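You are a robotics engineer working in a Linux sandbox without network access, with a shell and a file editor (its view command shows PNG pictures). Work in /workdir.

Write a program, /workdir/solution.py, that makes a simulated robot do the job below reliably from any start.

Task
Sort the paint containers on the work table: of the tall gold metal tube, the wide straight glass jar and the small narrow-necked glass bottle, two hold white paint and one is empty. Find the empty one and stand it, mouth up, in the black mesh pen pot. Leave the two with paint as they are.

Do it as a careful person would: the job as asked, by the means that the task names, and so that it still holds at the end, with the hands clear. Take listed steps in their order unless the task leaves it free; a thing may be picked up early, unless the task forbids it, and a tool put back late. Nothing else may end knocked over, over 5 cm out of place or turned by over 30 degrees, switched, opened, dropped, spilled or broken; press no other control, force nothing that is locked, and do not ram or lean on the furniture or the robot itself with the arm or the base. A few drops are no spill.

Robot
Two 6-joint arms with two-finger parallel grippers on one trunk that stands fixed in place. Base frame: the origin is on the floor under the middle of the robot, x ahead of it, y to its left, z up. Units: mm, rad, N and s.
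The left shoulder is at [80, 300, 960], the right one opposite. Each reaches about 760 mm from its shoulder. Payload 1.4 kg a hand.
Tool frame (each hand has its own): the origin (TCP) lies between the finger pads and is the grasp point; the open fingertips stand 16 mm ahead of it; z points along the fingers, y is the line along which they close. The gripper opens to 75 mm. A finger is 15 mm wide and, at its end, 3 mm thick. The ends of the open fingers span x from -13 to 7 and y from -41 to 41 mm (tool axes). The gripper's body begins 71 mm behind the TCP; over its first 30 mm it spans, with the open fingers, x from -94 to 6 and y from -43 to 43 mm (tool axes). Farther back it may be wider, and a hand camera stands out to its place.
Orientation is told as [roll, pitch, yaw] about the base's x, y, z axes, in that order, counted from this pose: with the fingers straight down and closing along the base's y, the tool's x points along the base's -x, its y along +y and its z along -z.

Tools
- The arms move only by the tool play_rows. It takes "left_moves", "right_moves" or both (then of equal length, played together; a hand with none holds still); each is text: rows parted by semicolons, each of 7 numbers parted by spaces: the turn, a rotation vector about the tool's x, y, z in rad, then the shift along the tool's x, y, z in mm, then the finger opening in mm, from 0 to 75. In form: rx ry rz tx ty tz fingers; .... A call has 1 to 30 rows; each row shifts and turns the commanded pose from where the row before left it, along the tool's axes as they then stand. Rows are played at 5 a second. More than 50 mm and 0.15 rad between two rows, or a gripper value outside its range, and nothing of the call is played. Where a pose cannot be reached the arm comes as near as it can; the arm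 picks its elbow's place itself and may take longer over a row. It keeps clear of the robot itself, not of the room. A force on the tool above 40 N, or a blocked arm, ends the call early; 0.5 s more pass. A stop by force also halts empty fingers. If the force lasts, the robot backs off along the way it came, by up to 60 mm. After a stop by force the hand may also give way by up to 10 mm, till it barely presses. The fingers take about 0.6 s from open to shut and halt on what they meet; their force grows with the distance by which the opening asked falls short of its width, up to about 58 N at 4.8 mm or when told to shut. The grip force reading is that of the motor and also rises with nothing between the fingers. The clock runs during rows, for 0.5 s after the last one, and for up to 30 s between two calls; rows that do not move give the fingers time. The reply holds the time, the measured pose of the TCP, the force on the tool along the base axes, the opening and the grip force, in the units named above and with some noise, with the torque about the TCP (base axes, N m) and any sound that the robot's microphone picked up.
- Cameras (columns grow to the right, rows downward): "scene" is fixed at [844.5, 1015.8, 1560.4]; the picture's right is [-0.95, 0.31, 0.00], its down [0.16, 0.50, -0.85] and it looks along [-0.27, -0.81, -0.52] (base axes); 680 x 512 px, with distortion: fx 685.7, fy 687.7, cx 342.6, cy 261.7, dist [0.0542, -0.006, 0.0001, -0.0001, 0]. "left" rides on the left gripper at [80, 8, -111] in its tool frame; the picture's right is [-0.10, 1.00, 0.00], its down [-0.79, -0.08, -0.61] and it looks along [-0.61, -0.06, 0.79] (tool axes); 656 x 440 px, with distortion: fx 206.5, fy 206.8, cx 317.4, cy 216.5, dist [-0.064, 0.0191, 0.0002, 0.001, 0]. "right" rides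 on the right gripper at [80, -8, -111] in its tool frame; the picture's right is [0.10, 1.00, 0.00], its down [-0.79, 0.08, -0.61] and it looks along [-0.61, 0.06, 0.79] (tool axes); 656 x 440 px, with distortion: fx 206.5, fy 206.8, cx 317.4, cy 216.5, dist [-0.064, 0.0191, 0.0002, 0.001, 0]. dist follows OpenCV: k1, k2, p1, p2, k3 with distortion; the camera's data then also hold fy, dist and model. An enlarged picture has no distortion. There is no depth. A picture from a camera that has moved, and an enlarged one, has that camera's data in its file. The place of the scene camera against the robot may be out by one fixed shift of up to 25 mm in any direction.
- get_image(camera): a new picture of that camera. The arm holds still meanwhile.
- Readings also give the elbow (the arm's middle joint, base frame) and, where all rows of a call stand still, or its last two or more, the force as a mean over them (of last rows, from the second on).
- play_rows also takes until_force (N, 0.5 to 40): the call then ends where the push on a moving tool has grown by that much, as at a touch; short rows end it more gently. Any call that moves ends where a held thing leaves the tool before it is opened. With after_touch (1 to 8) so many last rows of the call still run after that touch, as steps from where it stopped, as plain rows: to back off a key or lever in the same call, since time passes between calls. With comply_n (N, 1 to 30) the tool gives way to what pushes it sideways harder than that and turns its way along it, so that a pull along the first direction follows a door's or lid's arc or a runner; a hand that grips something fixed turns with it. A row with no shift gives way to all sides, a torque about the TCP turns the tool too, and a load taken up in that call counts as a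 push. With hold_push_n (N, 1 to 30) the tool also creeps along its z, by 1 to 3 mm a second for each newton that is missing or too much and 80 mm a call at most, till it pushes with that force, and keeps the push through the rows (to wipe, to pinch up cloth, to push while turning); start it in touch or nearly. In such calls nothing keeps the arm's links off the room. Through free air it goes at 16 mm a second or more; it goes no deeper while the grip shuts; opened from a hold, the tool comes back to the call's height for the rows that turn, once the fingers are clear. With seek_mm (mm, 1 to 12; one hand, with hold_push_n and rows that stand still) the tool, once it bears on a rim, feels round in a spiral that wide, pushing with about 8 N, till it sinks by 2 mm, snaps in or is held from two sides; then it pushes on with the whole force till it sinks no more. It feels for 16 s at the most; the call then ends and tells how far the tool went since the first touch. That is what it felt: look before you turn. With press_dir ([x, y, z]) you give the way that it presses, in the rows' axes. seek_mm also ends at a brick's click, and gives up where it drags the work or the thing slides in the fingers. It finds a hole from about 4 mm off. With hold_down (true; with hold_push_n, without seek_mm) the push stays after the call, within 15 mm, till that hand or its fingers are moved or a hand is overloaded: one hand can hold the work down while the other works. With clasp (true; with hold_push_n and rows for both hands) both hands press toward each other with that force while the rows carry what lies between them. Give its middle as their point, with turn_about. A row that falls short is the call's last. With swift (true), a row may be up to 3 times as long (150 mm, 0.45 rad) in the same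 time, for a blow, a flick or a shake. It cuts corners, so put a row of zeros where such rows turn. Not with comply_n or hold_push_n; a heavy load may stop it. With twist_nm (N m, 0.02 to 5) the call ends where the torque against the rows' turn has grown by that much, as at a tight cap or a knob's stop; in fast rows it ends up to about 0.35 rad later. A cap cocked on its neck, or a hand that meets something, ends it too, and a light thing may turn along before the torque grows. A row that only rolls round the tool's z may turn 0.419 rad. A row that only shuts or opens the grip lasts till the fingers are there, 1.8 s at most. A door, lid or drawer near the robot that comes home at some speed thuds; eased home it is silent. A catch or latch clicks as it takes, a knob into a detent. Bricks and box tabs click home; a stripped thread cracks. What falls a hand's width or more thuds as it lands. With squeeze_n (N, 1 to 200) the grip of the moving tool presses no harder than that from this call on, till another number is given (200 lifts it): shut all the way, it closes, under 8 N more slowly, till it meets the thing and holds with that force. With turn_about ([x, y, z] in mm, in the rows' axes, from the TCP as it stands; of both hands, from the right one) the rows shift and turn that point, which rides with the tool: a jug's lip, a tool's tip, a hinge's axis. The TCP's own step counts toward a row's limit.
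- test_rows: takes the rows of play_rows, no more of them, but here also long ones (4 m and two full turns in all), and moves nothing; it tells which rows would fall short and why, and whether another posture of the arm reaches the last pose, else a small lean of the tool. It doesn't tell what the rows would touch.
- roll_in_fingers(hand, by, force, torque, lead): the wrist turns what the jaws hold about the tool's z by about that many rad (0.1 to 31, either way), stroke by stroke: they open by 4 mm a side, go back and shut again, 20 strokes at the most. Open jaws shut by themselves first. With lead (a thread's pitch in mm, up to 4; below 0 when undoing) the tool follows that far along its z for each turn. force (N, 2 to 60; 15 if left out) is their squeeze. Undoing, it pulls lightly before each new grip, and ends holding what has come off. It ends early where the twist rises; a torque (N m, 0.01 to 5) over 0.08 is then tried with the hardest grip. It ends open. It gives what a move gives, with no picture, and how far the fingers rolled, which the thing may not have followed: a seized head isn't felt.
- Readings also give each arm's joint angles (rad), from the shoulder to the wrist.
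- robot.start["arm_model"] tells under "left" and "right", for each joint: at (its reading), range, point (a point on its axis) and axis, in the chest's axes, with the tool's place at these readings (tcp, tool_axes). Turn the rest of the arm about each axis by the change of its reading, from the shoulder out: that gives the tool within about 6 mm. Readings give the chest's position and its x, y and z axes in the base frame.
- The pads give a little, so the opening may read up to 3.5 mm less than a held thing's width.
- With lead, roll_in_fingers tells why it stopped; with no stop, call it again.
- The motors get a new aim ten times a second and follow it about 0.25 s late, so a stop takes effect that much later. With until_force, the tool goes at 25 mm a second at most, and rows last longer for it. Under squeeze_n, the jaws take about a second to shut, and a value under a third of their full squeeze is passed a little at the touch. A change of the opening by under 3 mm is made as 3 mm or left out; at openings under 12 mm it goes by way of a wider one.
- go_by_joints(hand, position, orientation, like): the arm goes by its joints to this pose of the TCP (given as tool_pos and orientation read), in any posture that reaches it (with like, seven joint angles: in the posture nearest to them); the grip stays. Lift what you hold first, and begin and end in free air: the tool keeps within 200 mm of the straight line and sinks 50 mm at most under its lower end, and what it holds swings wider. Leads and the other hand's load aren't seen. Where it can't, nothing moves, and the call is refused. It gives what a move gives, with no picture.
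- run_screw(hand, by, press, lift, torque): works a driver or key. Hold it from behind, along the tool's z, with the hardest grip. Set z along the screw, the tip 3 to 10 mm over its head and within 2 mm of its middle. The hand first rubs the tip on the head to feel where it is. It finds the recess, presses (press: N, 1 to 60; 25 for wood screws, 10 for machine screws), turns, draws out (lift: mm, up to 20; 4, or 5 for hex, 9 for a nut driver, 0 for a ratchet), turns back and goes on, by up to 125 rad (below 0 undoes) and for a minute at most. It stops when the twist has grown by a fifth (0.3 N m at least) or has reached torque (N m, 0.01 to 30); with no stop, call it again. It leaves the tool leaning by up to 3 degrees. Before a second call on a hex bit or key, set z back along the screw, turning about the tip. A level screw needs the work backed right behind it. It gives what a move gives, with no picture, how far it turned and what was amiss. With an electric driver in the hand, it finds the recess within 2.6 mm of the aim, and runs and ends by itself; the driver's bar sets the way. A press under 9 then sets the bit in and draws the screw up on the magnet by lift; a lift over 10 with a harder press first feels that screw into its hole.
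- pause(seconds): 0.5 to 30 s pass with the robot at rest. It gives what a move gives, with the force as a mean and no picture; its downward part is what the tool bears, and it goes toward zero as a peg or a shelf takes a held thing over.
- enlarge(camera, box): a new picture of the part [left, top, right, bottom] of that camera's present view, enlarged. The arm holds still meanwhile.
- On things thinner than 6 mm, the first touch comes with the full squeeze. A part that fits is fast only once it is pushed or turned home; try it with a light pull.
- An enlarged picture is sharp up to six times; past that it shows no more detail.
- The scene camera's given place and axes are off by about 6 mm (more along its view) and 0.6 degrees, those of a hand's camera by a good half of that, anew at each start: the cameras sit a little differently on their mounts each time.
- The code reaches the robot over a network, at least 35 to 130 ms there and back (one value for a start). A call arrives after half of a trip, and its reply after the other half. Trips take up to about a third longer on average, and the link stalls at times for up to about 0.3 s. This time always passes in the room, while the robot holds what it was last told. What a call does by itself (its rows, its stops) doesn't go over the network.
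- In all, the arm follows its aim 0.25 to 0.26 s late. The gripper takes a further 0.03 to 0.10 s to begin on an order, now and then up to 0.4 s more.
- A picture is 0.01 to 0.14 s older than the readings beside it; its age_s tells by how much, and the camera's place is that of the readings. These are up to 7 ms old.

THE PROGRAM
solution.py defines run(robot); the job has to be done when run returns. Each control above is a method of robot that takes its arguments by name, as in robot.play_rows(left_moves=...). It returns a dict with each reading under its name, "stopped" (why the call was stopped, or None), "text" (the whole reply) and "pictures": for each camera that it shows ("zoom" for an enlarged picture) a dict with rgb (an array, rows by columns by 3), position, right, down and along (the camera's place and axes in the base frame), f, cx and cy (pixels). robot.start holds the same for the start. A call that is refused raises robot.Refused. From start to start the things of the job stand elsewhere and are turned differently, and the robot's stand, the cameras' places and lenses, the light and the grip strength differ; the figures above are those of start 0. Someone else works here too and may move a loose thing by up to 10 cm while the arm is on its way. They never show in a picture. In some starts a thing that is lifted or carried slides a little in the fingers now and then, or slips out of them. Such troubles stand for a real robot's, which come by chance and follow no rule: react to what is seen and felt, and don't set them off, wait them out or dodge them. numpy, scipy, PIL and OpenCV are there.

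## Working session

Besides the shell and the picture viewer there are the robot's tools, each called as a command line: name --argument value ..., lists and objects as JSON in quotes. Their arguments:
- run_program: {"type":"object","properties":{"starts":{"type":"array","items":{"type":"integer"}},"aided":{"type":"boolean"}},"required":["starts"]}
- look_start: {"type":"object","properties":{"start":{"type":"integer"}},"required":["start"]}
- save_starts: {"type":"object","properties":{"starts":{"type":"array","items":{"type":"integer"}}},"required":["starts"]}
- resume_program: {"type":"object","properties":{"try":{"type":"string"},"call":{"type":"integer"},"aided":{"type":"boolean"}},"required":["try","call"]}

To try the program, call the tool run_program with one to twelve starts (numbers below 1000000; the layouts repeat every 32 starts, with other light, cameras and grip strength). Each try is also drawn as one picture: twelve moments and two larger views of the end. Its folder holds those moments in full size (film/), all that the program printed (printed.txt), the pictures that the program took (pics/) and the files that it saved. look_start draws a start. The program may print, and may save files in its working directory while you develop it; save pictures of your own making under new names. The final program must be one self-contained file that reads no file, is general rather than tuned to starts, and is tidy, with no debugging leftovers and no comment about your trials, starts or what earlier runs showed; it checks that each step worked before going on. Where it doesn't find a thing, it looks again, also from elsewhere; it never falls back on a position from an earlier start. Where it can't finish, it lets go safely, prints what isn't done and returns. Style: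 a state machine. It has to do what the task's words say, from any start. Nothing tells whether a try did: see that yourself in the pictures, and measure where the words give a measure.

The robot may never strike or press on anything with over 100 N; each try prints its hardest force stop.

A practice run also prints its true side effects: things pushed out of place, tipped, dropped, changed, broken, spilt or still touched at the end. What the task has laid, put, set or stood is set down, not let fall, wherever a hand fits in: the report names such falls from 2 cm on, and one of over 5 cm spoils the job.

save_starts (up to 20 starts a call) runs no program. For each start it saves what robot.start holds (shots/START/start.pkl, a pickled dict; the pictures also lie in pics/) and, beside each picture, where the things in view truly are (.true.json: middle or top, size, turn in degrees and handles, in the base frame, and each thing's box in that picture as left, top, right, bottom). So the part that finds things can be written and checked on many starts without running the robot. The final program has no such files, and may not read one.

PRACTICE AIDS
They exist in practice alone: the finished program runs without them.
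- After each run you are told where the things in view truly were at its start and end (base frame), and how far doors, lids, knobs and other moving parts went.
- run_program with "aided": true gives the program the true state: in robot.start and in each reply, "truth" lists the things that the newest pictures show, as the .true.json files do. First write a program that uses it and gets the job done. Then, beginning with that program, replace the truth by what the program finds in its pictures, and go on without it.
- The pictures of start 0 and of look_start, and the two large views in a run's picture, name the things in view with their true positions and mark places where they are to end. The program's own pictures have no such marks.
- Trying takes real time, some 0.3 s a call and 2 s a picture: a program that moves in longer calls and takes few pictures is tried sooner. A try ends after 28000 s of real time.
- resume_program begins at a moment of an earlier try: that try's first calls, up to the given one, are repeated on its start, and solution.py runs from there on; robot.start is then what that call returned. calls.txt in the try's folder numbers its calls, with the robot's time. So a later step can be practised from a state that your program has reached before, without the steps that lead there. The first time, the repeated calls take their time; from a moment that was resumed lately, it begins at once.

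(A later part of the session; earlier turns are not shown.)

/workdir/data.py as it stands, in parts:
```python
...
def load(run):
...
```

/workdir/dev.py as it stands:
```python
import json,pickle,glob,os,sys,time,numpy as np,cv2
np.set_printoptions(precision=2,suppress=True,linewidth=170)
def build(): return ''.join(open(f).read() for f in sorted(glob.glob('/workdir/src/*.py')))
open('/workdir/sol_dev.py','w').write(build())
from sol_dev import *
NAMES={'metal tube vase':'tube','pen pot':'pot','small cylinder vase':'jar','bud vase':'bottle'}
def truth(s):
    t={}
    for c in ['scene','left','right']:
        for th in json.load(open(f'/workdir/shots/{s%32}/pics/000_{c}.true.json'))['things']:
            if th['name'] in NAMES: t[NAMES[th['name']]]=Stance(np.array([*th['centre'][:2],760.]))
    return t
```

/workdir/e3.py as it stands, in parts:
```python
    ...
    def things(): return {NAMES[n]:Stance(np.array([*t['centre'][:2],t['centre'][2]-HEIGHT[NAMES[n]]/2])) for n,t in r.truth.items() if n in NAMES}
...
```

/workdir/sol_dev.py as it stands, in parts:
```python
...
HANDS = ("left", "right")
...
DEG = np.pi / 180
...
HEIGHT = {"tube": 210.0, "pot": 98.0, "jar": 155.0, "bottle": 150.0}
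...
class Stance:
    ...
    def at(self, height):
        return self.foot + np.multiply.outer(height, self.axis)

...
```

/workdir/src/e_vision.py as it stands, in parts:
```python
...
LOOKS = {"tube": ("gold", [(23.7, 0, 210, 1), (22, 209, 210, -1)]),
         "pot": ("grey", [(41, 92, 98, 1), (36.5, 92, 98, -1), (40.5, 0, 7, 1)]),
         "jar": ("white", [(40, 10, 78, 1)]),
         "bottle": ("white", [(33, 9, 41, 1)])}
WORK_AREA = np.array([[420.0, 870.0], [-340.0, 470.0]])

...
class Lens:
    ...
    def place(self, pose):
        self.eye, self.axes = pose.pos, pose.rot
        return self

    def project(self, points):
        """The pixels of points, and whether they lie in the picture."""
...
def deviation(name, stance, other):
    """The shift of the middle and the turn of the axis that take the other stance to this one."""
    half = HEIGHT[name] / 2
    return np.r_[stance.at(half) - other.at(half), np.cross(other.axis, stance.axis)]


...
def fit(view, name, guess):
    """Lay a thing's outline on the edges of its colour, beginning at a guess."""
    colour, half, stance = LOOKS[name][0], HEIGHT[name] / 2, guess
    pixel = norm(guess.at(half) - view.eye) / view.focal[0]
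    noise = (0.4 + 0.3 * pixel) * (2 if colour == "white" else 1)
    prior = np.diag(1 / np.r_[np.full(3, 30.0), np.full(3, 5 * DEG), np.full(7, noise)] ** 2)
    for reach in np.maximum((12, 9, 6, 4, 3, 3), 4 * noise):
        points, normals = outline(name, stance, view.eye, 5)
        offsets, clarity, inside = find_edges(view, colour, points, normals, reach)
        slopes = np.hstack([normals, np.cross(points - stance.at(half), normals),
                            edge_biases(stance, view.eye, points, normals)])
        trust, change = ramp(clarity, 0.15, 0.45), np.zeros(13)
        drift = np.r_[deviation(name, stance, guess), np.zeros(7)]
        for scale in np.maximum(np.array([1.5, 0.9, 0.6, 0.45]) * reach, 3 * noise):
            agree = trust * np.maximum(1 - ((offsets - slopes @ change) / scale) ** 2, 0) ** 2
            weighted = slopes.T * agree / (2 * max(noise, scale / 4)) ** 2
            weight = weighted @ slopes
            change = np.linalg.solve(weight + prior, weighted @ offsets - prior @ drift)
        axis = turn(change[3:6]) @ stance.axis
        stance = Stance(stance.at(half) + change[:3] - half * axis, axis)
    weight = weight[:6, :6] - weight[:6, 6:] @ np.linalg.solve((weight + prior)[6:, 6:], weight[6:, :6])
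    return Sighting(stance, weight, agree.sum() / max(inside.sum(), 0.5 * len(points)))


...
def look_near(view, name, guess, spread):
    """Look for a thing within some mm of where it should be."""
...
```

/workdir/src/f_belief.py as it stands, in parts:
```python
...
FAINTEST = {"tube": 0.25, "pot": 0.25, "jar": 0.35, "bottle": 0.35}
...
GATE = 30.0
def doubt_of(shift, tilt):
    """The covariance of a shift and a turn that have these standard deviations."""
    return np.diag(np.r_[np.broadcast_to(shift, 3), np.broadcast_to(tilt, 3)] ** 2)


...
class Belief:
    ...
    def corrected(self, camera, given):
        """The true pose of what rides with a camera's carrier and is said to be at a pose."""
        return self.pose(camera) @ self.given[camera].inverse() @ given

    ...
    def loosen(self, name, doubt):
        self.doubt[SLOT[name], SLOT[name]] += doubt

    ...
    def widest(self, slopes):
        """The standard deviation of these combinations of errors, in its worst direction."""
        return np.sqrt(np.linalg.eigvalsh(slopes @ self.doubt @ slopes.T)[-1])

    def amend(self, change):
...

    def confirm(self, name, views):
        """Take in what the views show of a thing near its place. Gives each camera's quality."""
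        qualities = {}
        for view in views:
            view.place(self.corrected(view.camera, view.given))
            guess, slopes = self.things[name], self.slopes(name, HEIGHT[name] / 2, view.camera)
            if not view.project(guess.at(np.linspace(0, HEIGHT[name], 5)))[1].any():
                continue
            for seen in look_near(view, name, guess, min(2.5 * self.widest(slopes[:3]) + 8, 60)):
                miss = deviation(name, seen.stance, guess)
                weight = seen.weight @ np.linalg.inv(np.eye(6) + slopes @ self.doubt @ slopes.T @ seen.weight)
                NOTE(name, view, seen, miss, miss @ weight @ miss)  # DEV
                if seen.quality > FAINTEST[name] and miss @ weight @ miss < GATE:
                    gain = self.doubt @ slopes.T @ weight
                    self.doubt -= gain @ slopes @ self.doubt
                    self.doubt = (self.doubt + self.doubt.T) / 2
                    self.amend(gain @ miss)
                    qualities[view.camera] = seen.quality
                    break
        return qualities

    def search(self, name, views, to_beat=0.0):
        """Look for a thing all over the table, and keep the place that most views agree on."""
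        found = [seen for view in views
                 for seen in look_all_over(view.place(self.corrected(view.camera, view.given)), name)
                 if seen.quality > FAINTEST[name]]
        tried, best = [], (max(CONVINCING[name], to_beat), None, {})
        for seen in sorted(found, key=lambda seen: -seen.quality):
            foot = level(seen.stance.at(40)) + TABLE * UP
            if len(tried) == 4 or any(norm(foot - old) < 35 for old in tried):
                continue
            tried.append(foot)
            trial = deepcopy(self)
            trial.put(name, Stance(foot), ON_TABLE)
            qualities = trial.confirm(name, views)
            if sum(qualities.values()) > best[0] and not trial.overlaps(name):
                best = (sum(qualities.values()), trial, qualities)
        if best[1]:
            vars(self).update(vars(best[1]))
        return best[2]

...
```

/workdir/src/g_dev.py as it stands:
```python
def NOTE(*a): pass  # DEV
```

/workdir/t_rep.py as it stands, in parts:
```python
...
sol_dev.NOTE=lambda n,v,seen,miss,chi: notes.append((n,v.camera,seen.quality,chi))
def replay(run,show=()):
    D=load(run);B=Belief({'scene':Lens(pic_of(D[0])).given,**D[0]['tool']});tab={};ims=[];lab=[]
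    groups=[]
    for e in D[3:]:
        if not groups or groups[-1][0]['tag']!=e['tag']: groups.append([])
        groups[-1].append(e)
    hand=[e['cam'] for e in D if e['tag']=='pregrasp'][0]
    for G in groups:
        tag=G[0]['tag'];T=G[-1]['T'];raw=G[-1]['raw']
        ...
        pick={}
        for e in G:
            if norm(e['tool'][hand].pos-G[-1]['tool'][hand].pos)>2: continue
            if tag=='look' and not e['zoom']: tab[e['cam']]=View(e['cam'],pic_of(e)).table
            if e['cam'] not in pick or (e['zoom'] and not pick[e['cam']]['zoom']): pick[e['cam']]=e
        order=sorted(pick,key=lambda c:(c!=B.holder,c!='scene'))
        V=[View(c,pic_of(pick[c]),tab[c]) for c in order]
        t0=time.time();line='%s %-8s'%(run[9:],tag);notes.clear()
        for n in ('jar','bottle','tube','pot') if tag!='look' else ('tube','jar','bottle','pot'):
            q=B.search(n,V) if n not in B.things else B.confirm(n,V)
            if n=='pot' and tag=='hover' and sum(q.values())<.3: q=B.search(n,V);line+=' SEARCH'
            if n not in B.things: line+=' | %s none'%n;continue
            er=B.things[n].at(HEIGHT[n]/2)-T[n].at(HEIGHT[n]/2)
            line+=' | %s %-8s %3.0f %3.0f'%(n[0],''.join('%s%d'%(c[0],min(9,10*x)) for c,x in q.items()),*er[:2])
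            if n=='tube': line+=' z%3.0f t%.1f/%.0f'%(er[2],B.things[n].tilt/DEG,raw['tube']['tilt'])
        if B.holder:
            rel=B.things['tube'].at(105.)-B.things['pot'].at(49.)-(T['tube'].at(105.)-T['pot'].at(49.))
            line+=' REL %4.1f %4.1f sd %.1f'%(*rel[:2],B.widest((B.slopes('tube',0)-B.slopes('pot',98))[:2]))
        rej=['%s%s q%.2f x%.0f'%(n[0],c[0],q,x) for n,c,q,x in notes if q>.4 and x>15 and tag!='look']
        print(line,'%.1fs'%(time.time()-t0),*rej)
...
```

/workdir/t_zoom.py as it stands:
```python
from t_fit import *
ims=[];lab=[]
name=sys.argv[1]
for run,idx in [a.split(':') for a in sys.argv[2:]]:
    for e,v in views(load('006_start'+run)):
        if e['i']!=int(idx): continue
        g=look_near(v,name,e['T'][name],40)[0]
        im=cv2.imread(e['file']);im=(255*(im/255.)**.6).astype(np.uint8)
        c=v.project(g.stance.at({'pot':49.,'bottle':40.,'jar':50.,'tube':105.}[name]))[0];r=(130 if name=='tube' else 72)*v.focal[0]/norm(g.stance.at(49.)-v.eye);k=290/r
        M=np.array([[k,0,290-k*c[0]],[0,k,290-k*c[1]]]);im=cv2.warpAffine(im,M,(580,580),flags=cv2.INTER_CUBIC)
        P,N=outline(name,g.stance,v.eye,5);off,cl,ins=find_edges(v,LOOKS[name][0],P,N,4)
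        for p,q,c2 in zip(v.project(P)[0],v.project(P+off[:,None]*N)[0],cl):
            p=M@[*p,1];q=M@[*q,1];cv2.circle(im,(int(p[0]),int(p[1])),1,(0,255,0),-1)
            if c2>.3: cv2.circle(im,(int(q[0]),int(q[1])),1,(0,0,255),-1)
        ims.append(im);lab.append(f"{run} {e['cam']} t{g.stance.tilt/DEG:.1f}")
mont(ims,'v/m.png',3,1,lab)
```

View /workdir/v/m.png

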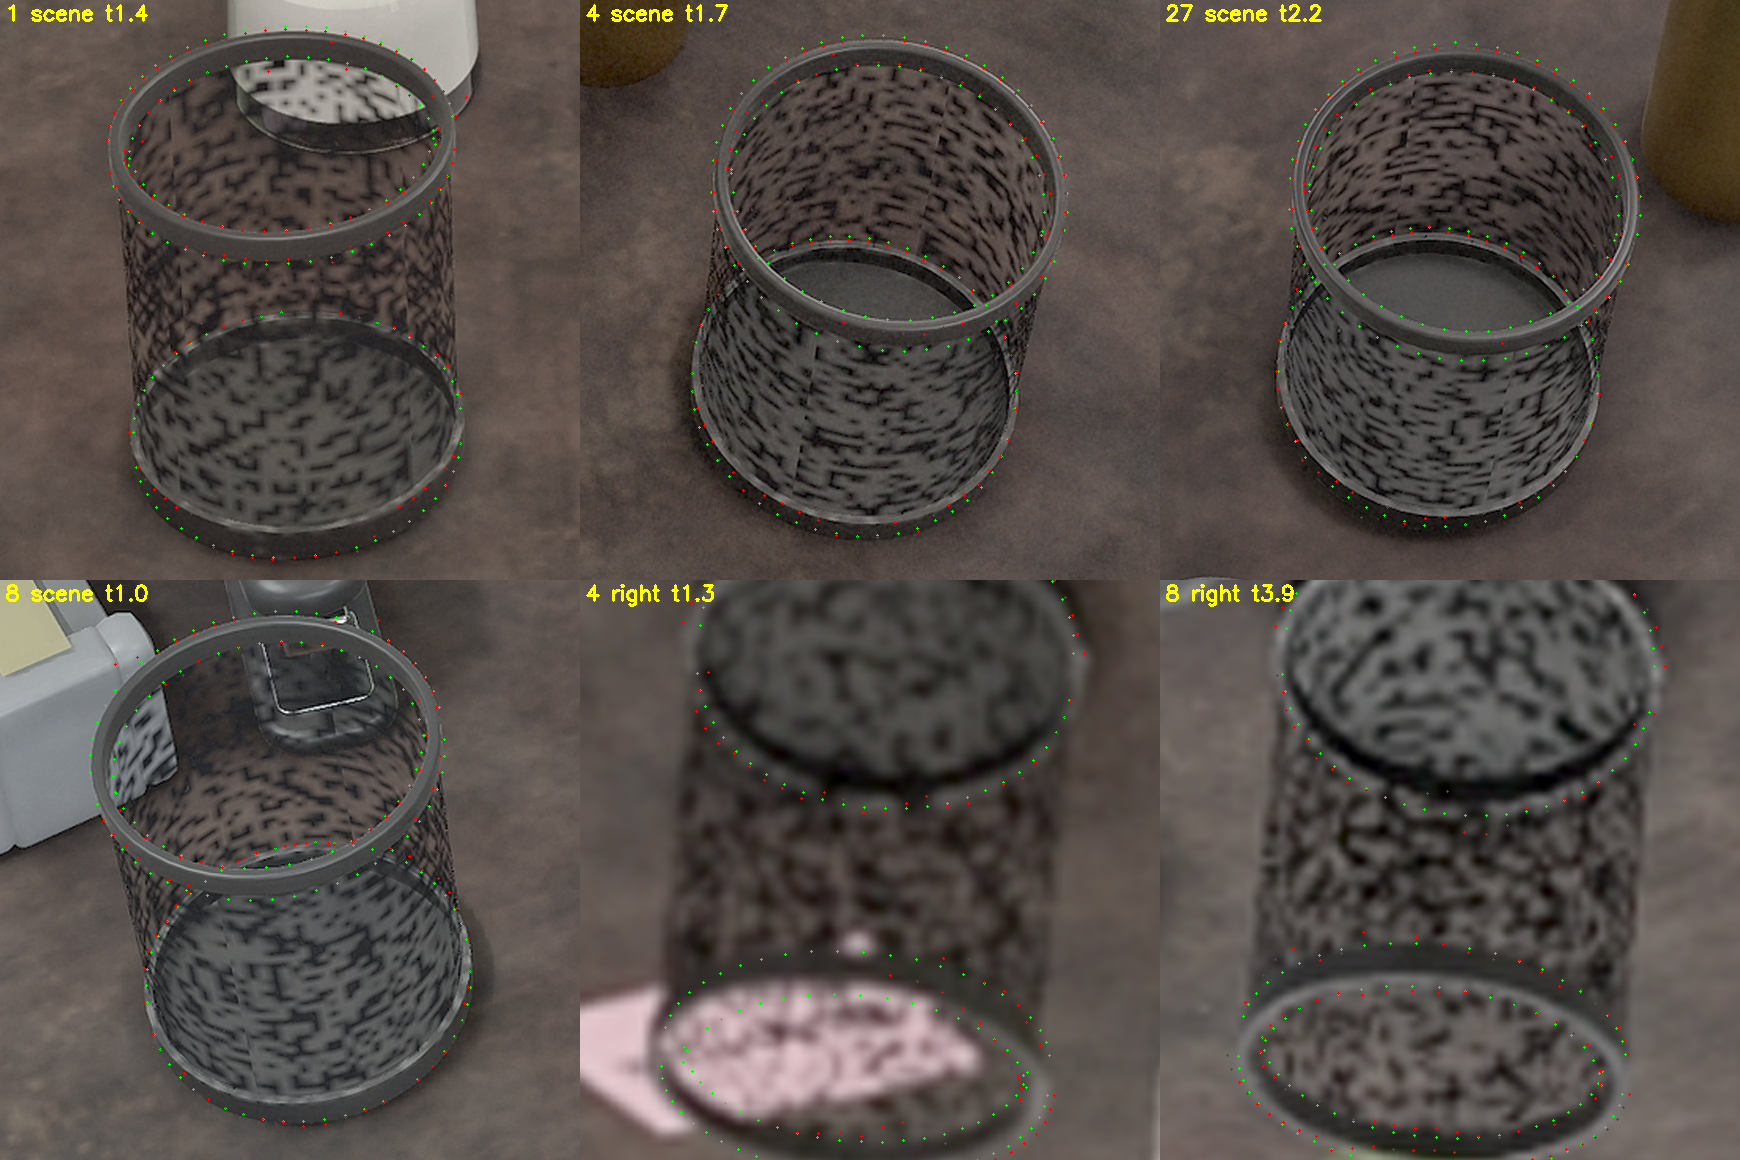

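```bash
cd /workdir; python - <<'E'
s=open('src/f_belief.py').read()
a=s.index('    def confirm(self');b=s.index('    def search(self')
s=s[:a]+'''    def sight(self, name, view):
        """The clearest sighting of a thing near its place, as slopes, miss, weight and quality."""
        view.place(self.corrected(view.camera, view.given))
        guess, slopes = self.things[name], self.slopes(name, HEIGHT[name] / 2, view.camera)
        if view.project(guess.at(np.linspace(0, HEIGHT[name], 5)))[1].any():
            for seen in look_near(view, name, guess, min(2.5 * self.widest(slopes[:3]) + 8, 60)):
                miss = deviation(name, seen.stance, guess)
                shrink = np.eye(6) + slopes @ self.doubt @ slopes.T @ seen.weight
                surprise = miss @ seen.weight @ np.linalg.solve(shrink, miss)
                NOTE(name, view, seen, miss, surprise)  # DEV
                if seen.quality > FAINTEST[name] and surprise < GATE:
                    return slopes, miss, seen.weight, seen.quality
        return None

    def absorb(self, names, views):
        """Take in what the views show of some things. Gives the quality by thing and camera."""
        found = {(name, view.camera): self.sight(name, view) for name in names for view in views}
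        found = {key: sighting for key, sighting in found.items() if sighting}
        trust, known = dict.fromkeys(found, 1.0), np.linalg.inv(self.doubt)
        for _ in range(5):
            total, pull = known.copy(), np.zeros(len(known))
            for key, (slopes, miss, weight, _) in found.items():
                total += trust[key] * slopes.T @ weight @ slopes
                pull += trust[key] * slopes.T @ weight @ miss
            change = np.linalg.solve(total, pull)
            for key, (slopes, miss, weight, _) in found.items():
                rest = miss - slopes @ change
                trust[key] = 1 / (1 + (rest @ weight @ rest / 12) ** 2)
        self.doubt = np.linalg.inv(total)
        self.amend(change)
        NOTE2(trust)  # DEV
        return {name: {view.camera: found[name, view.camera][3] for view in views
                       if trust.get((name, view.camera), 0) > 0.15} for name in names}

    def age(self):
        """Loosen all a little, lest the same small bias be taken in time and again."""
        self.loosen("scene", doubt_of(0.7, 0.03 * DEG))
        for hand in HANDS:
            self.loosen(hand, doubt_of(1.0, 0.3 * DEG))
        for name in self.things:
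            self.loosen(name, doubt_of((1.5, 1.5, 0.3), 0.1 * DEG))

'''+s[b:]
s=s.replace("qualities = trial.confirm(name, views)","qualities = trial.absorb([name], views)[name]")
open('src/f_belief.py','w').write(s)
s=open('src/e_vision.py').read()
s=s.replace('''noise = (0.4 + 0.3 * pixel) * (2 if colour == "white" else 1)
    prior = np.diag(1 / np.r_[np.full(3, 30.0), np.full(3, 5 * DEG), np.full(7, noise)] ** 2)''','''noise = (0.4 + 0.3 * pixel) * (2 if colour == "white" else 1)
    bias = EDGE_BIAS[colour] + 0.3 * pixel
    prior = np.diag(1 / np.r_[np.full(3, 30.0), np.full(3, 5 * DEG), np.full(7, bias)] ** 2)''')
s=s.replace('WORK_AREA =','EDGE_BIAS = {"gold": 0.7, "grey": 0.9, "white": 2.5}\nWORK_AREA =')
s=s.replace("[(41, 92, 98, 1), (36.5, 92, 98, -1), (40.5, 0, 7, 1)]","[(41, 93, 98, 1), (36.8, 93, 98, -1), (41, 0, 9, 1)]")
open('src/e_vision.py','w').write(s)
s=open('t_rep.py').read()
s=s.replace("""        for n in ('jar','bottle','tube','pot') if tag!='look' else ('tube','jar','bottle','pot'):
            q=B.search(n,V) if n not in B.things else B.confirm(n,V)
            if n=='pot' and tag=='hover' and sum(q.values())<.3: q=B.search(n,V);line+=' SEARCH'
""","""        B.age();Q=B.absorb(list(B.things),V);tr=dict(TR)
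        for n in ('tube','jar','bottle','pot'):
            if n not in B.things or (n=='pot' and tag=='hover' and sum(Q[n].values())<.3): Q[n]=B.search(n,V);line+=' S'
        for n in ('jar','bottle','tube','pot'):
            q=Q[n]
""").replace("def replay","TR={}\ndef n2(t): TR.clear();TR.update(t)\nsol_dev.NOTE2=n2\ndef replay").replace("*rej)","*rej,*['%s%s w%.2f'%(n[0],c[0],w) for (n,c),w in tr.items() if w<.5])")
s=s.replace("        pick={}\n","        if tag in('down118','down30','down0','open'): continue\n        pick={}\n")
open('t_rep.py','w').write(s)
E
echo 'def NOTE2(*a): pass  # DEV' >> src/g_dev.py
python t_rep.py hover,down70 006_start1 006_start4 006_start8 006_start18 006_start20 006_start27 006_start36 006_start2
```

```text
1 look     S S S S | j s5l8r7    -8  13 | b s6l9r7    -3  11 | t s9l5r5    -6  10 z  0 t0.3/0 | p s7r7      -4   9 2.2s
1 pregrasp | j s5r6      -1   4 | b s7r7      -1   2 | t l9r7       1   2 z  1 t0.2/0 | p s7l4r6     1   0 0.2s ts q0.95 x16 ts w0.10
1 half     | j           -1   3 | b l7        -3   1 | t l9         2   1 z  1 t0.2/0 | p l7         2  -2 0.1s
1 grasp    | j           -1   3 | b l4        -2   0 | t l9         2   1 z  1 t0.3/0 | p l7         1  -3 0.1s
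1 closed   | j s4        -1   2 | b l4s7      -3  -1 | t l7         2   1 z  2 t3.5/3 | p l7s7      -1  -2 REL  2.8  2.8 sd 3.9 0.1s ts q0.83 x17 ts w0.08
1 lift     | j s4         0   2 | b s7        -2  -1 | t l8         1  -1 z  2 t7.5/7 | p l4s7      -2  -2 REL  3.0  1.2 sd 3.6 0.1s ts q0.80 x20 ts w0.13 bl w0.10
1 hover    | j s8r6      -0   2 | b s4r5      -2  -0 | t l8s7r6    -1  -3 z  3 t6.5/6 | p s6r7      -0  -1 REL -0.4 -1.4 sd 1.8 0.2s
1 down70   | j s7r6      -0   1 | b s3r4      -2   1 | t l8s8r7     2  -1 z  4 t5.9/6 | p s6r6      -0  -1 REL  1.9 -0.0 sd 1.7 0.1s tr w0.46
1 end      | j r7         1   1 | b s3r3      -1   1 | t s8l8       1  -1 z  3 t0.4/0 | p s5l4r5     0  -1 0.2s ts w0.43 tr w0.01
4 look     S S S S | j s8l8       0   8 | b s7l9r8     0   4 | t s8l8r7    -0   5 z -0 t0.1/0 | p s7l4r4     2   4 2.1s
4 pregrasp | j s7         3   7 | b s7l7r8     2   5 | t s9l9r5     2   7 z  0 t0.1/0 | p s7l4r4     5   4 0.2s tr w0.27 jr w0.00 ps w0.31
4 half     | j            3   7 | b l8         0   4 | t l9         3   7 z  0 t0.1/0 | p l3         6   3 0.1s
4 grasp    | j            3   7 | b l4         1   3 | t l9         2   7 z  0 t0.0/0 | p l2         5   3 0.1s
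4 closed   | j s8         3   5 | b l4s7       3   4 | t l7s7       1   9 z -3 t1.4/1 | p l3s6       4   5 REL -2.6  4.3 sd 3.2 0.1s
4 lift     | j s8         3   4 | b l4s7       3   5 | t l7s7       1   8 z -3 t3.3/4 | p l4s6       3   6 REL -2.0  2.3 sd 2.7 0.1s
4 hover    | j s3r4       1   2 | b s7r8       1   2 | t l7s7r7     1   1 z  0 t1.5/1 | p s6r6       1   1 REL -0.4 -0.3 sd 1.5 0.2s
4 down70   | j r3         1   2 | b s7r8       1   2 | t l6s6r7     1   2 z -1 t0.7/1 | p s5r5       1   1 REL -0.0  0.9 sd 1.4 0.1s ps w0.46
4 end      | j s5r4       3   2 | b s7r8       2   3 | t l8r6       2   2 z -1 t1.2/0 | p s5l5r4     2   2 0.2s ps q0.58 x16 ts w0.01 ps w0.25
8 look     S S S S | j s7l9r9     5  -2 | b s8l9r9     5  -5 | t s5l8r3     7  -2 z -0 t0.4/0 | p s5l3r6     9  -5 1.9s
8 pregrasp | j s6r6       3  -1 | b s8r8       3  -4 | t s6l9r6     5  -2 z  0 t0.5/0 | p l5r6       8  -6 0.2s tr w0.37 jl w0.07
8 half     | j l7         3  -1 | b            3  -4 | t l9         4  -2 z  0 t0.4/0 | p l6         7  -8 0.1s bl q0.44 x22 bl w0.01
8 grasp    | j l5         3  -0 | b            3  -4 | t l8         2  -1 z  1 t0.5/0 | p l5         7  -9 0.1s bl q0.48 x37 bl q0.42 x18 bl w0.09
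8 closed   | j l4s4       3  -1 | b s8         4  -4 | t l6s3       4  -4 z -6 t1.3/1 | p l6s5       7  -7 REL -3.0  3.0 sd 3.5 0.1s bl q0.45 x40
8 lift     | j l3s4       3  -1 | b s8         4  -4 | t l7s3       3  -5 z -6 t3.5/3 | p l6s5       7  -7 REL -3.4  1.7 sd 3.4 0.1s bl q0.52 x39
8 hover    | j s8r6       2  -3 | b s8r8       2  -5 | t l7s5r6     5  -4 z  2 t6.7/6 | p s5r7       4  -7 REL  1.1  3.3 sd 2.0 0.1s ts w0.45 ps w0.50
8 down70   | j s6r6       2  -3 | b s7r6       2  -3 | t l7s5r7     3  -8 z  3 t5.2/5 | p s5r6       3  -7 REL -0.2 -0.9 sd 1.9 0.2s ps q0.57 x15 ts w0.36 ps w0.33
8 end      | j            1  -3 | b s8         1  -3 | t s6l9r7     2  -9 z  3 t0.6/0 | p s5l5r5     2  -8 0.1s ps w0.28 pr w0.47
18 look     S S S S | j l8r9      11   0 | b s4l9r9     9   1 | t s4l6r3    12  -0 z -0 t0.6/0 | p s3l4r7    11  -1 2.0s
18 pregrasp | j l4r7       7   2 | b r8         6   4 | t s2l9r7     8   1 z  0 t0.5/0 | p s3l2r7     9   2 0.2s
18 half     | j l6         6   3 | b l7        10   3 | t l9         7   1 z  1 t0.5/0 | p l3         5  -1 0.1s
18 grasp    | j l4         6   3 | b l6         8   3 | t l8         7   0 z  0 t0.5/0 | p l4         7   0 0.1s
18 closed   | j l4         5   3 | b l6s8       7   2 | t l8         7   0 z -2 t1.6/2 | p l4s6       8   1 REL -1.1 -0.6 sd 6.1 0.1s
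18 lift     | j            5   3 | b l5s8       7   1 | t l7         8   2 z -2 t2.1/3 | p s7         8   1 REL  0.0  1.3 sd 6.0 0.1s js q0.41 x33 js q0.41 x33 pl w0.10
18 hover    | j r7         5   2 | b s8r6       5   2 | t l7s4r6     5   2 z  1 t10.0/10 | p s5r8       6   1 REL -1.0  1.1 sd 1.1 0.1s
18 down70   | j r7         5   1 | b s6r6       4   2 | t l7r6       4   1 z  1 t8.9/9 | p s6r6       5   1 REL -1.0 -0.3 sd 3.2 0.1s ts w0.00
18 end      | j r6         3  -1 | b r5         2   2 | t l8r6       4   1 z  0 t0.7/0 | p s4l3r6     3   1 0.2s ts w0.01
20 look     S S S S | j s9l8r7     7  -4 | b s9l9r9     6 -10 | t s7l6      10  -9 z -0 t0.6/0 | p s4l5r7    10 -12 2.0s
20 pregrasp | j s9r6       3  -2 | b r7         2  -7 | t s8l8r5     6  -6 z  0 t0.7/0 | p s3r6       6  -9 0.1s
20 half     | j            3  -2 | b            2  -7 | t l9         5  -6 z  0 t0.5/0 | p l5         6  -8 0.0s
20 grasp    | j            3  -2 | b            2  -7 | t l9         6  -6 z  0 t0.5/0 | p            6  -8 0.0s
20 closed   | j s9         3  -2 | b s9         3  -8 | t l8s6       6  -6 z -1 t0.4/0 | p            6  -8 REL -0.4  2.4 sd 3.8 0.1s
20 lift     | j s9         3  -2 | b s9         4  -9 | t l8s6       5  -6 z -1 t4.8/5 | p            6  -8 REL -1.4  2.5 sd 4.7 0.1s
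20 hover    | j s5r7       3  -4 | b s9r6       2  -7 | t l8s4r7     4  -6 z  0 t10.3/10 | p s5r7       4  -6 REL -0.7  0.7 sd 1.1 0.1s
20 down70   | j s4         2  -4 | b s8r5       2  -7 | t l8s4r7     3  -5 z  0 t8.6/8 | p s5r6       3  -6 REL -0.0  0.7 sd 1.1 0.1s
20 end      | j            0  -4 | b s8r4      -0  -6 | t s4l9r6     1  -5 z -0 t0.8/0 | p s4l4r5     1  -6 0.2s
27 look     S S S S | j s7l8r8     9   9 | b l9r8       7   4 | t s7l7r6    16   6 z -0 t0.3/0 | p s3l6r6    11   5 2.3s
27 pregrasp | j r5        -0  10 | b s6r8      -2   5 | t s7l9r6     4   5 z  0 t0.1/0 | p s6l4r5     2   5 0.2s tl q0.98 x17
27 half     | j           -1   9 | b           -2   5 | t l9         3   4 z  0 t0.1/0 | p l3         2   4 0.0s
27 grasp    | j           -1   9 | b           -2   4 | t l8         2   4 z  0 t0.1/0 | p            2   4 0.0s
27 closed   | j s4         2   8 | b s6        -0   2 | t l6s5       5   5 z -9 t0.9/1 | p s6         1   3 REL  3.9  2.0 sd 2.5 0.1s
27 lift     | j s7         1   4 | b s6         0   2 | t l7s4       5   6 z-10 t5.4/5 | p s6         1   3 REL  3.9  3.3 sd 2.8 0.1s
27 hover    | j r5        -1   5 | b s6r8      -2   3 | t l6s3r5     1   3 z -1 t4.8/5 | p s6r7      -1   2 REL  1.9  1.0 sd 2.6 0.2s
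27 down70   | j r5        -2   4 | b s5r8      -3   1 | t l7s3r6     0   2 z -1 t5.0/6 | p s5r5      -2   1 REL  1.9  0.8 sd 2.3 0.2s
27 end      | j s7r4      -1  -1 | b r4        -3   1 | t s6l7      -4  -5 z  8 t0.3/0 | p s4l5r5    -2  -2 0.2s pl q0.60 x18 tr w0.00 jr w0.41
36 look     S S S S | j l8         7   8 | b l9r8       7   1 | t l8r7       7   4 z  0 t0.1/0 | p l3r3      12   1 1.9s
36 pregrasp | j s6         3   9 | b l7r8       4  -0 | t s7l9r5     4   7 z  0 t0.0/0 | p l4r3      10   2 0.2s jr w0.00
36 half     | j            3   8 | b l7         4  -2 | t l9         5   7 z  0 t0.0/0 | p l2         9   0 0.1s
36 grasp    | j            3   8 | b l5         3  -3 | t l9         5   7 z  0 t0.1/0 | p l3        10   0 0.1s
36 closed   | j            3   8 | b l5         2  -4 | t l7s5       5   9 z -1 t0.5/1 | p l3        11   1 REL -6.3  7.9 sd 4.0 0.1s
36 lift     | j s3         3   8 | b l4         3  -4 | t l9         8   4 z  3 t4.8/5 | p l5        10   1 REL -1.7  2.9 sd 4.7 0.1s tl q0.93 x18 ts q0.59 x16 ts w0.00
36 hover    S | j s7r3       2   9 | b r8        -0  -1 | t l9s3       1  -2 z -9 t1.9/3 | p r5         2  -2 REL -0.5  0.1 sd 8.4 0.7s pr q0.56 x79 tr w0.04
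36 down70   | j s7         1   8 | b r8        -3  -4 | t l9r6      10  11 z-19 t0.5/3 | p r5        -3  -8 REL 13.0 18.8 sd 4.9 0.2s
36 end      | j s7r3       2   6 | b r8        -2  -5 | t s3l9r6    15  14 z -5 t3.4/0 | p r5        -2  -9 0.2s
2 look     S S S S | j s8l7r6    -1   5 | b l9r9      -4   2 | t l7r4      -4   1 z -1 t0.4/0 | p s5l4r6     1   1 2.3s
2 pregrasp | j r5        -3   4 | b s9        -5   3 | t s4l9r7    -4   1 z -0 t0.5/0 | p s7r4      -2  -0 0.2s pr w0.46
2 half     | j           -3   4 | b l5        -5   2 | t l9        -4   1 z -0 t0.6/0 | p           -2  -0 0.1s
2 grasp    | j           -3   4 | b           -5   2 | t l8        -3   1 z -0 t0.6/0 | p           -2  -0 0.0s
2 closed   | j s9        -3   5 | b s9        -5   3 | t l7s2       1  -4 z-16 t2.7/3 | p s5        -1   1 REL  2.6 -4.8 sd 3.0 0.1s
2 lift     | j s9        -3   5 | b s7        -5   3 | t l5s4       2  -4 z -7 t3.4/3 | p s5        -1   1 REL  2.8 -5.0 sd 4.8 0.1s
```

```bash
cd /workdir; python t_zoom.py tube 1:15 4:15 8:15 27:15 20:15 1:39; cp v/m.png v/m1.png
```

```text
(no output)
```

View /workdir/v/m1.png

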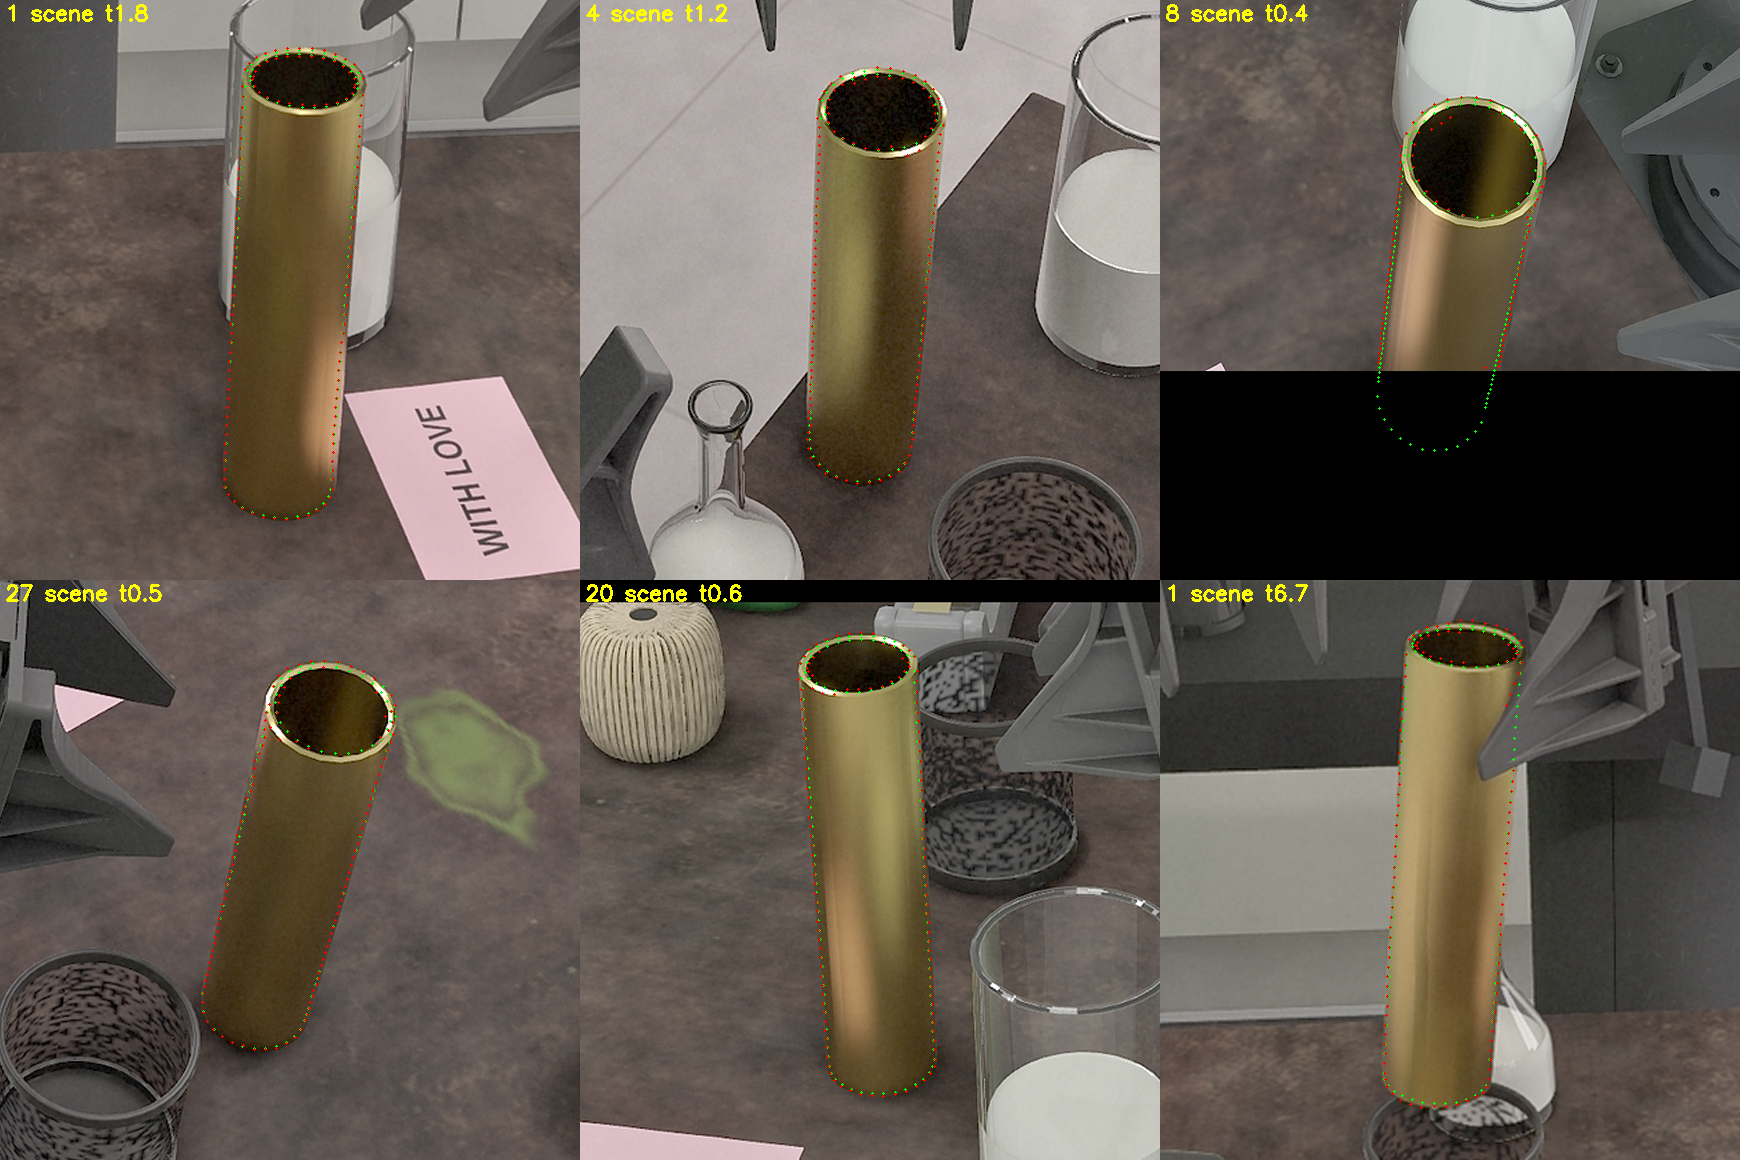

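View /workdir/v/rep_006_start36.png

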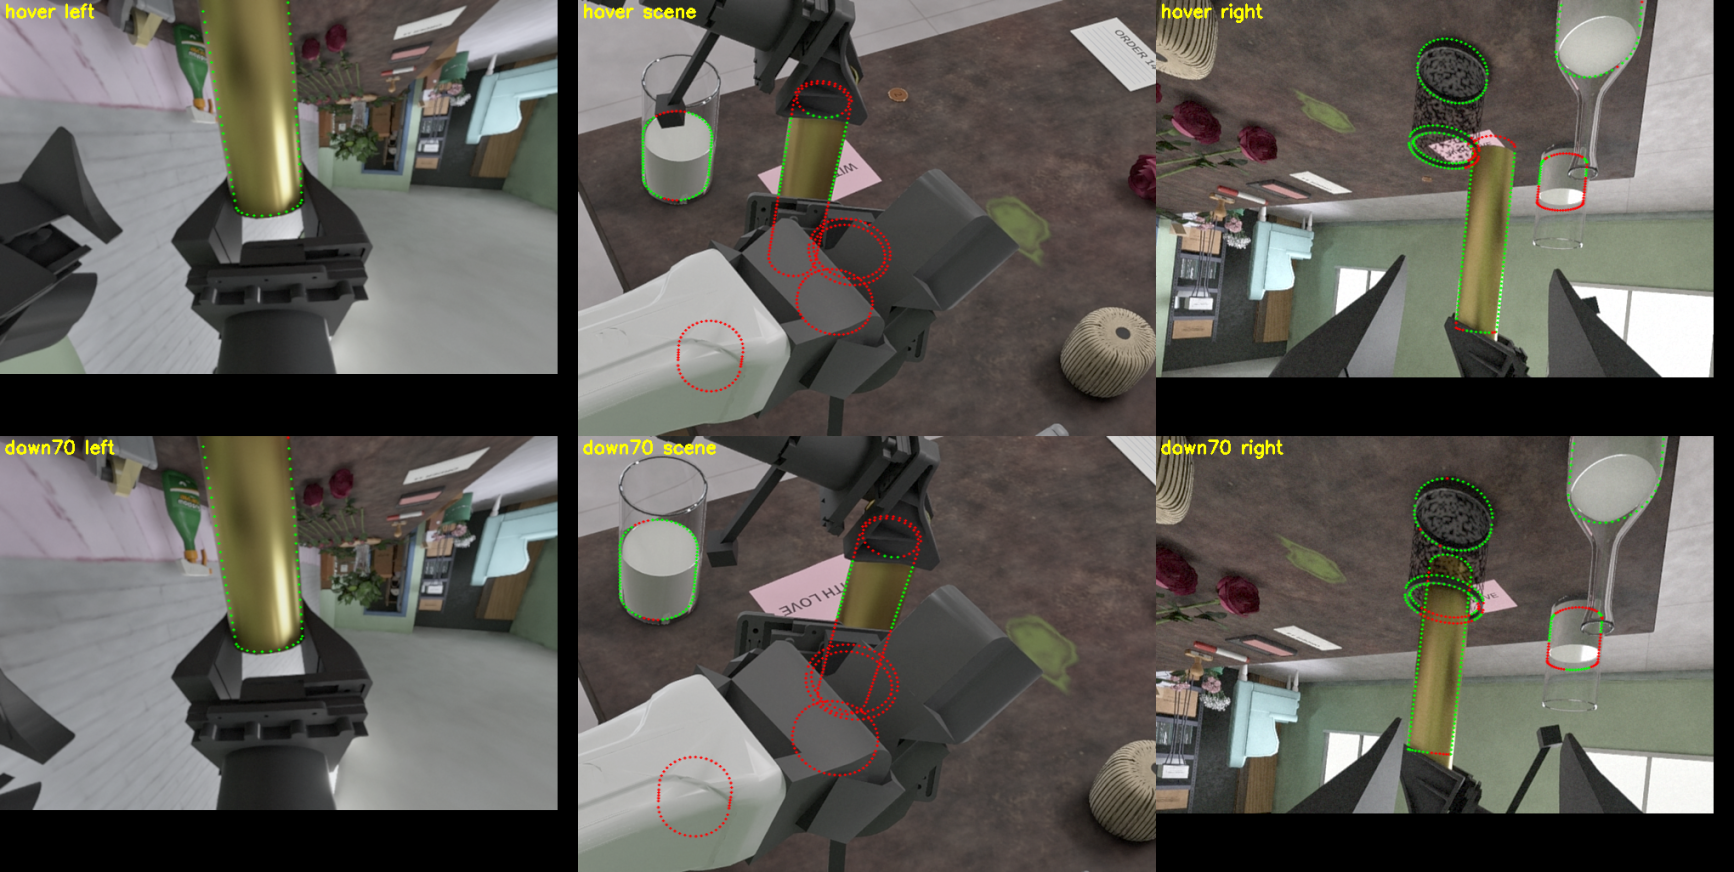

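```bash
cd /workdir; python - <<'E'
from dev import *
A={}
for s in range(32):
    seen={}
    for c in ['scene','left','right']:
        for th in json.load(open(f'/workdir/shots/{s}/pics/000_{c}.true.json'))['things']: seen[th['name']]=th
    for n,th in seen.items(): A.setdefault(n,[]).append((th.get('centre') or th.get('top'),th.get('size')))
for n,a in A.items():
    c=np.array([x[0] for x in a],float);print('%-28s'%n,len(a),c.min(0),c.max(0),a[0][1])
E
cat t_plan.py
```

```text
metal tube vase              32 [491. -68. 865.] [735. 277. 865.] [50.0, 50.0, 210.0]
pen pot                      32 [ 565. -152.  809.] [760.  96. 809.] [80.0, 80.0, 98.0]
bud vase                     32 [ 484. -284.  835.] [658.  87. 835.] [69.0, 69.0, 150.0]
small cylinder vase          32 [439.  67. 837.] [629. 378. 837.] [84.0, 84.0, 155.0]
stapler arm                  32 [ 600. -301.  801.] [ 700. -201.  801.] None
stapler                      32 [ 600. -300.  776.] [ 700. -200.  776.] [150.0, 38.0, 32.0]
message card                 32 [670. 170. 760.] [770. 270. 760.] None
tape dispenser               32 [ 690. -300.  796.] [ 790. -200.  796.] [150.0, 58.0, 72.0]
small spray bottle           5 [ 830. -320.  872.] [ 830. -220.  872.] [99.0, 52.0, 225.0]
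ball of twine                2 [ 810. -170.  795.] [ 810. -170.  795.] [73.0, 73.0, 70.0]
from dev import *
for s in range(32):
    t0=time.time();T=truth(s);A=Surroundings(T,np.zeros((0,4)));p=plan_job(A)
    if p is None: print(s,'NONE');continue
    g=tool_for(p.grip,T['tube'],p.heading);h=p.placing.tool(p.grip,T['pot'],HOVER_HEIGHT);e=p.placing.tool(p.grip,T['pot'],0)
    B=A.without('tube');r,c=B.margins(p.hand,[backed(g,STANDOFF),g,h,e,backed(e,STANDOFF)])
    v,way=plan_route(p.hand,g.shifted(30*UP),h,B,p.grip);rr,cc=B.margins(p.hand,sweep(way,10,.1),p.grip)
    sw=lambda hd,P:np.degrees(np.arcsin(np.cross(outward(p.hand,P),hd)[2]))
    other=HANDS[p.hand=='left'];eye=pickle.load(open(f'shots/{s}/start.pkl','rb'))['pictures']['scene']['position']
    W=plan_watch(other,T['pot'].at(105.),Surroundings(T,balls_at(p.hand,[g,h,e])),eye)
    print(s,p.hand[0],'p%.0f sw %.0f %.0f lean %.0f'%(np.degrees(np.arcsin(-p.grip.axis[2])),sw(p.heading,T['tube'].foot),sw(p.placing.heading,T['pot'].foot),p.placing.lean/DEG),r.round(),c.round(),'route %.0f %.0f z%.0f'%(rr.min(),cc.min(),max(w.pos[2] for w in way)),len(W),W[0].pos.round(),'%.1fs'%(time.time()-t0))
```

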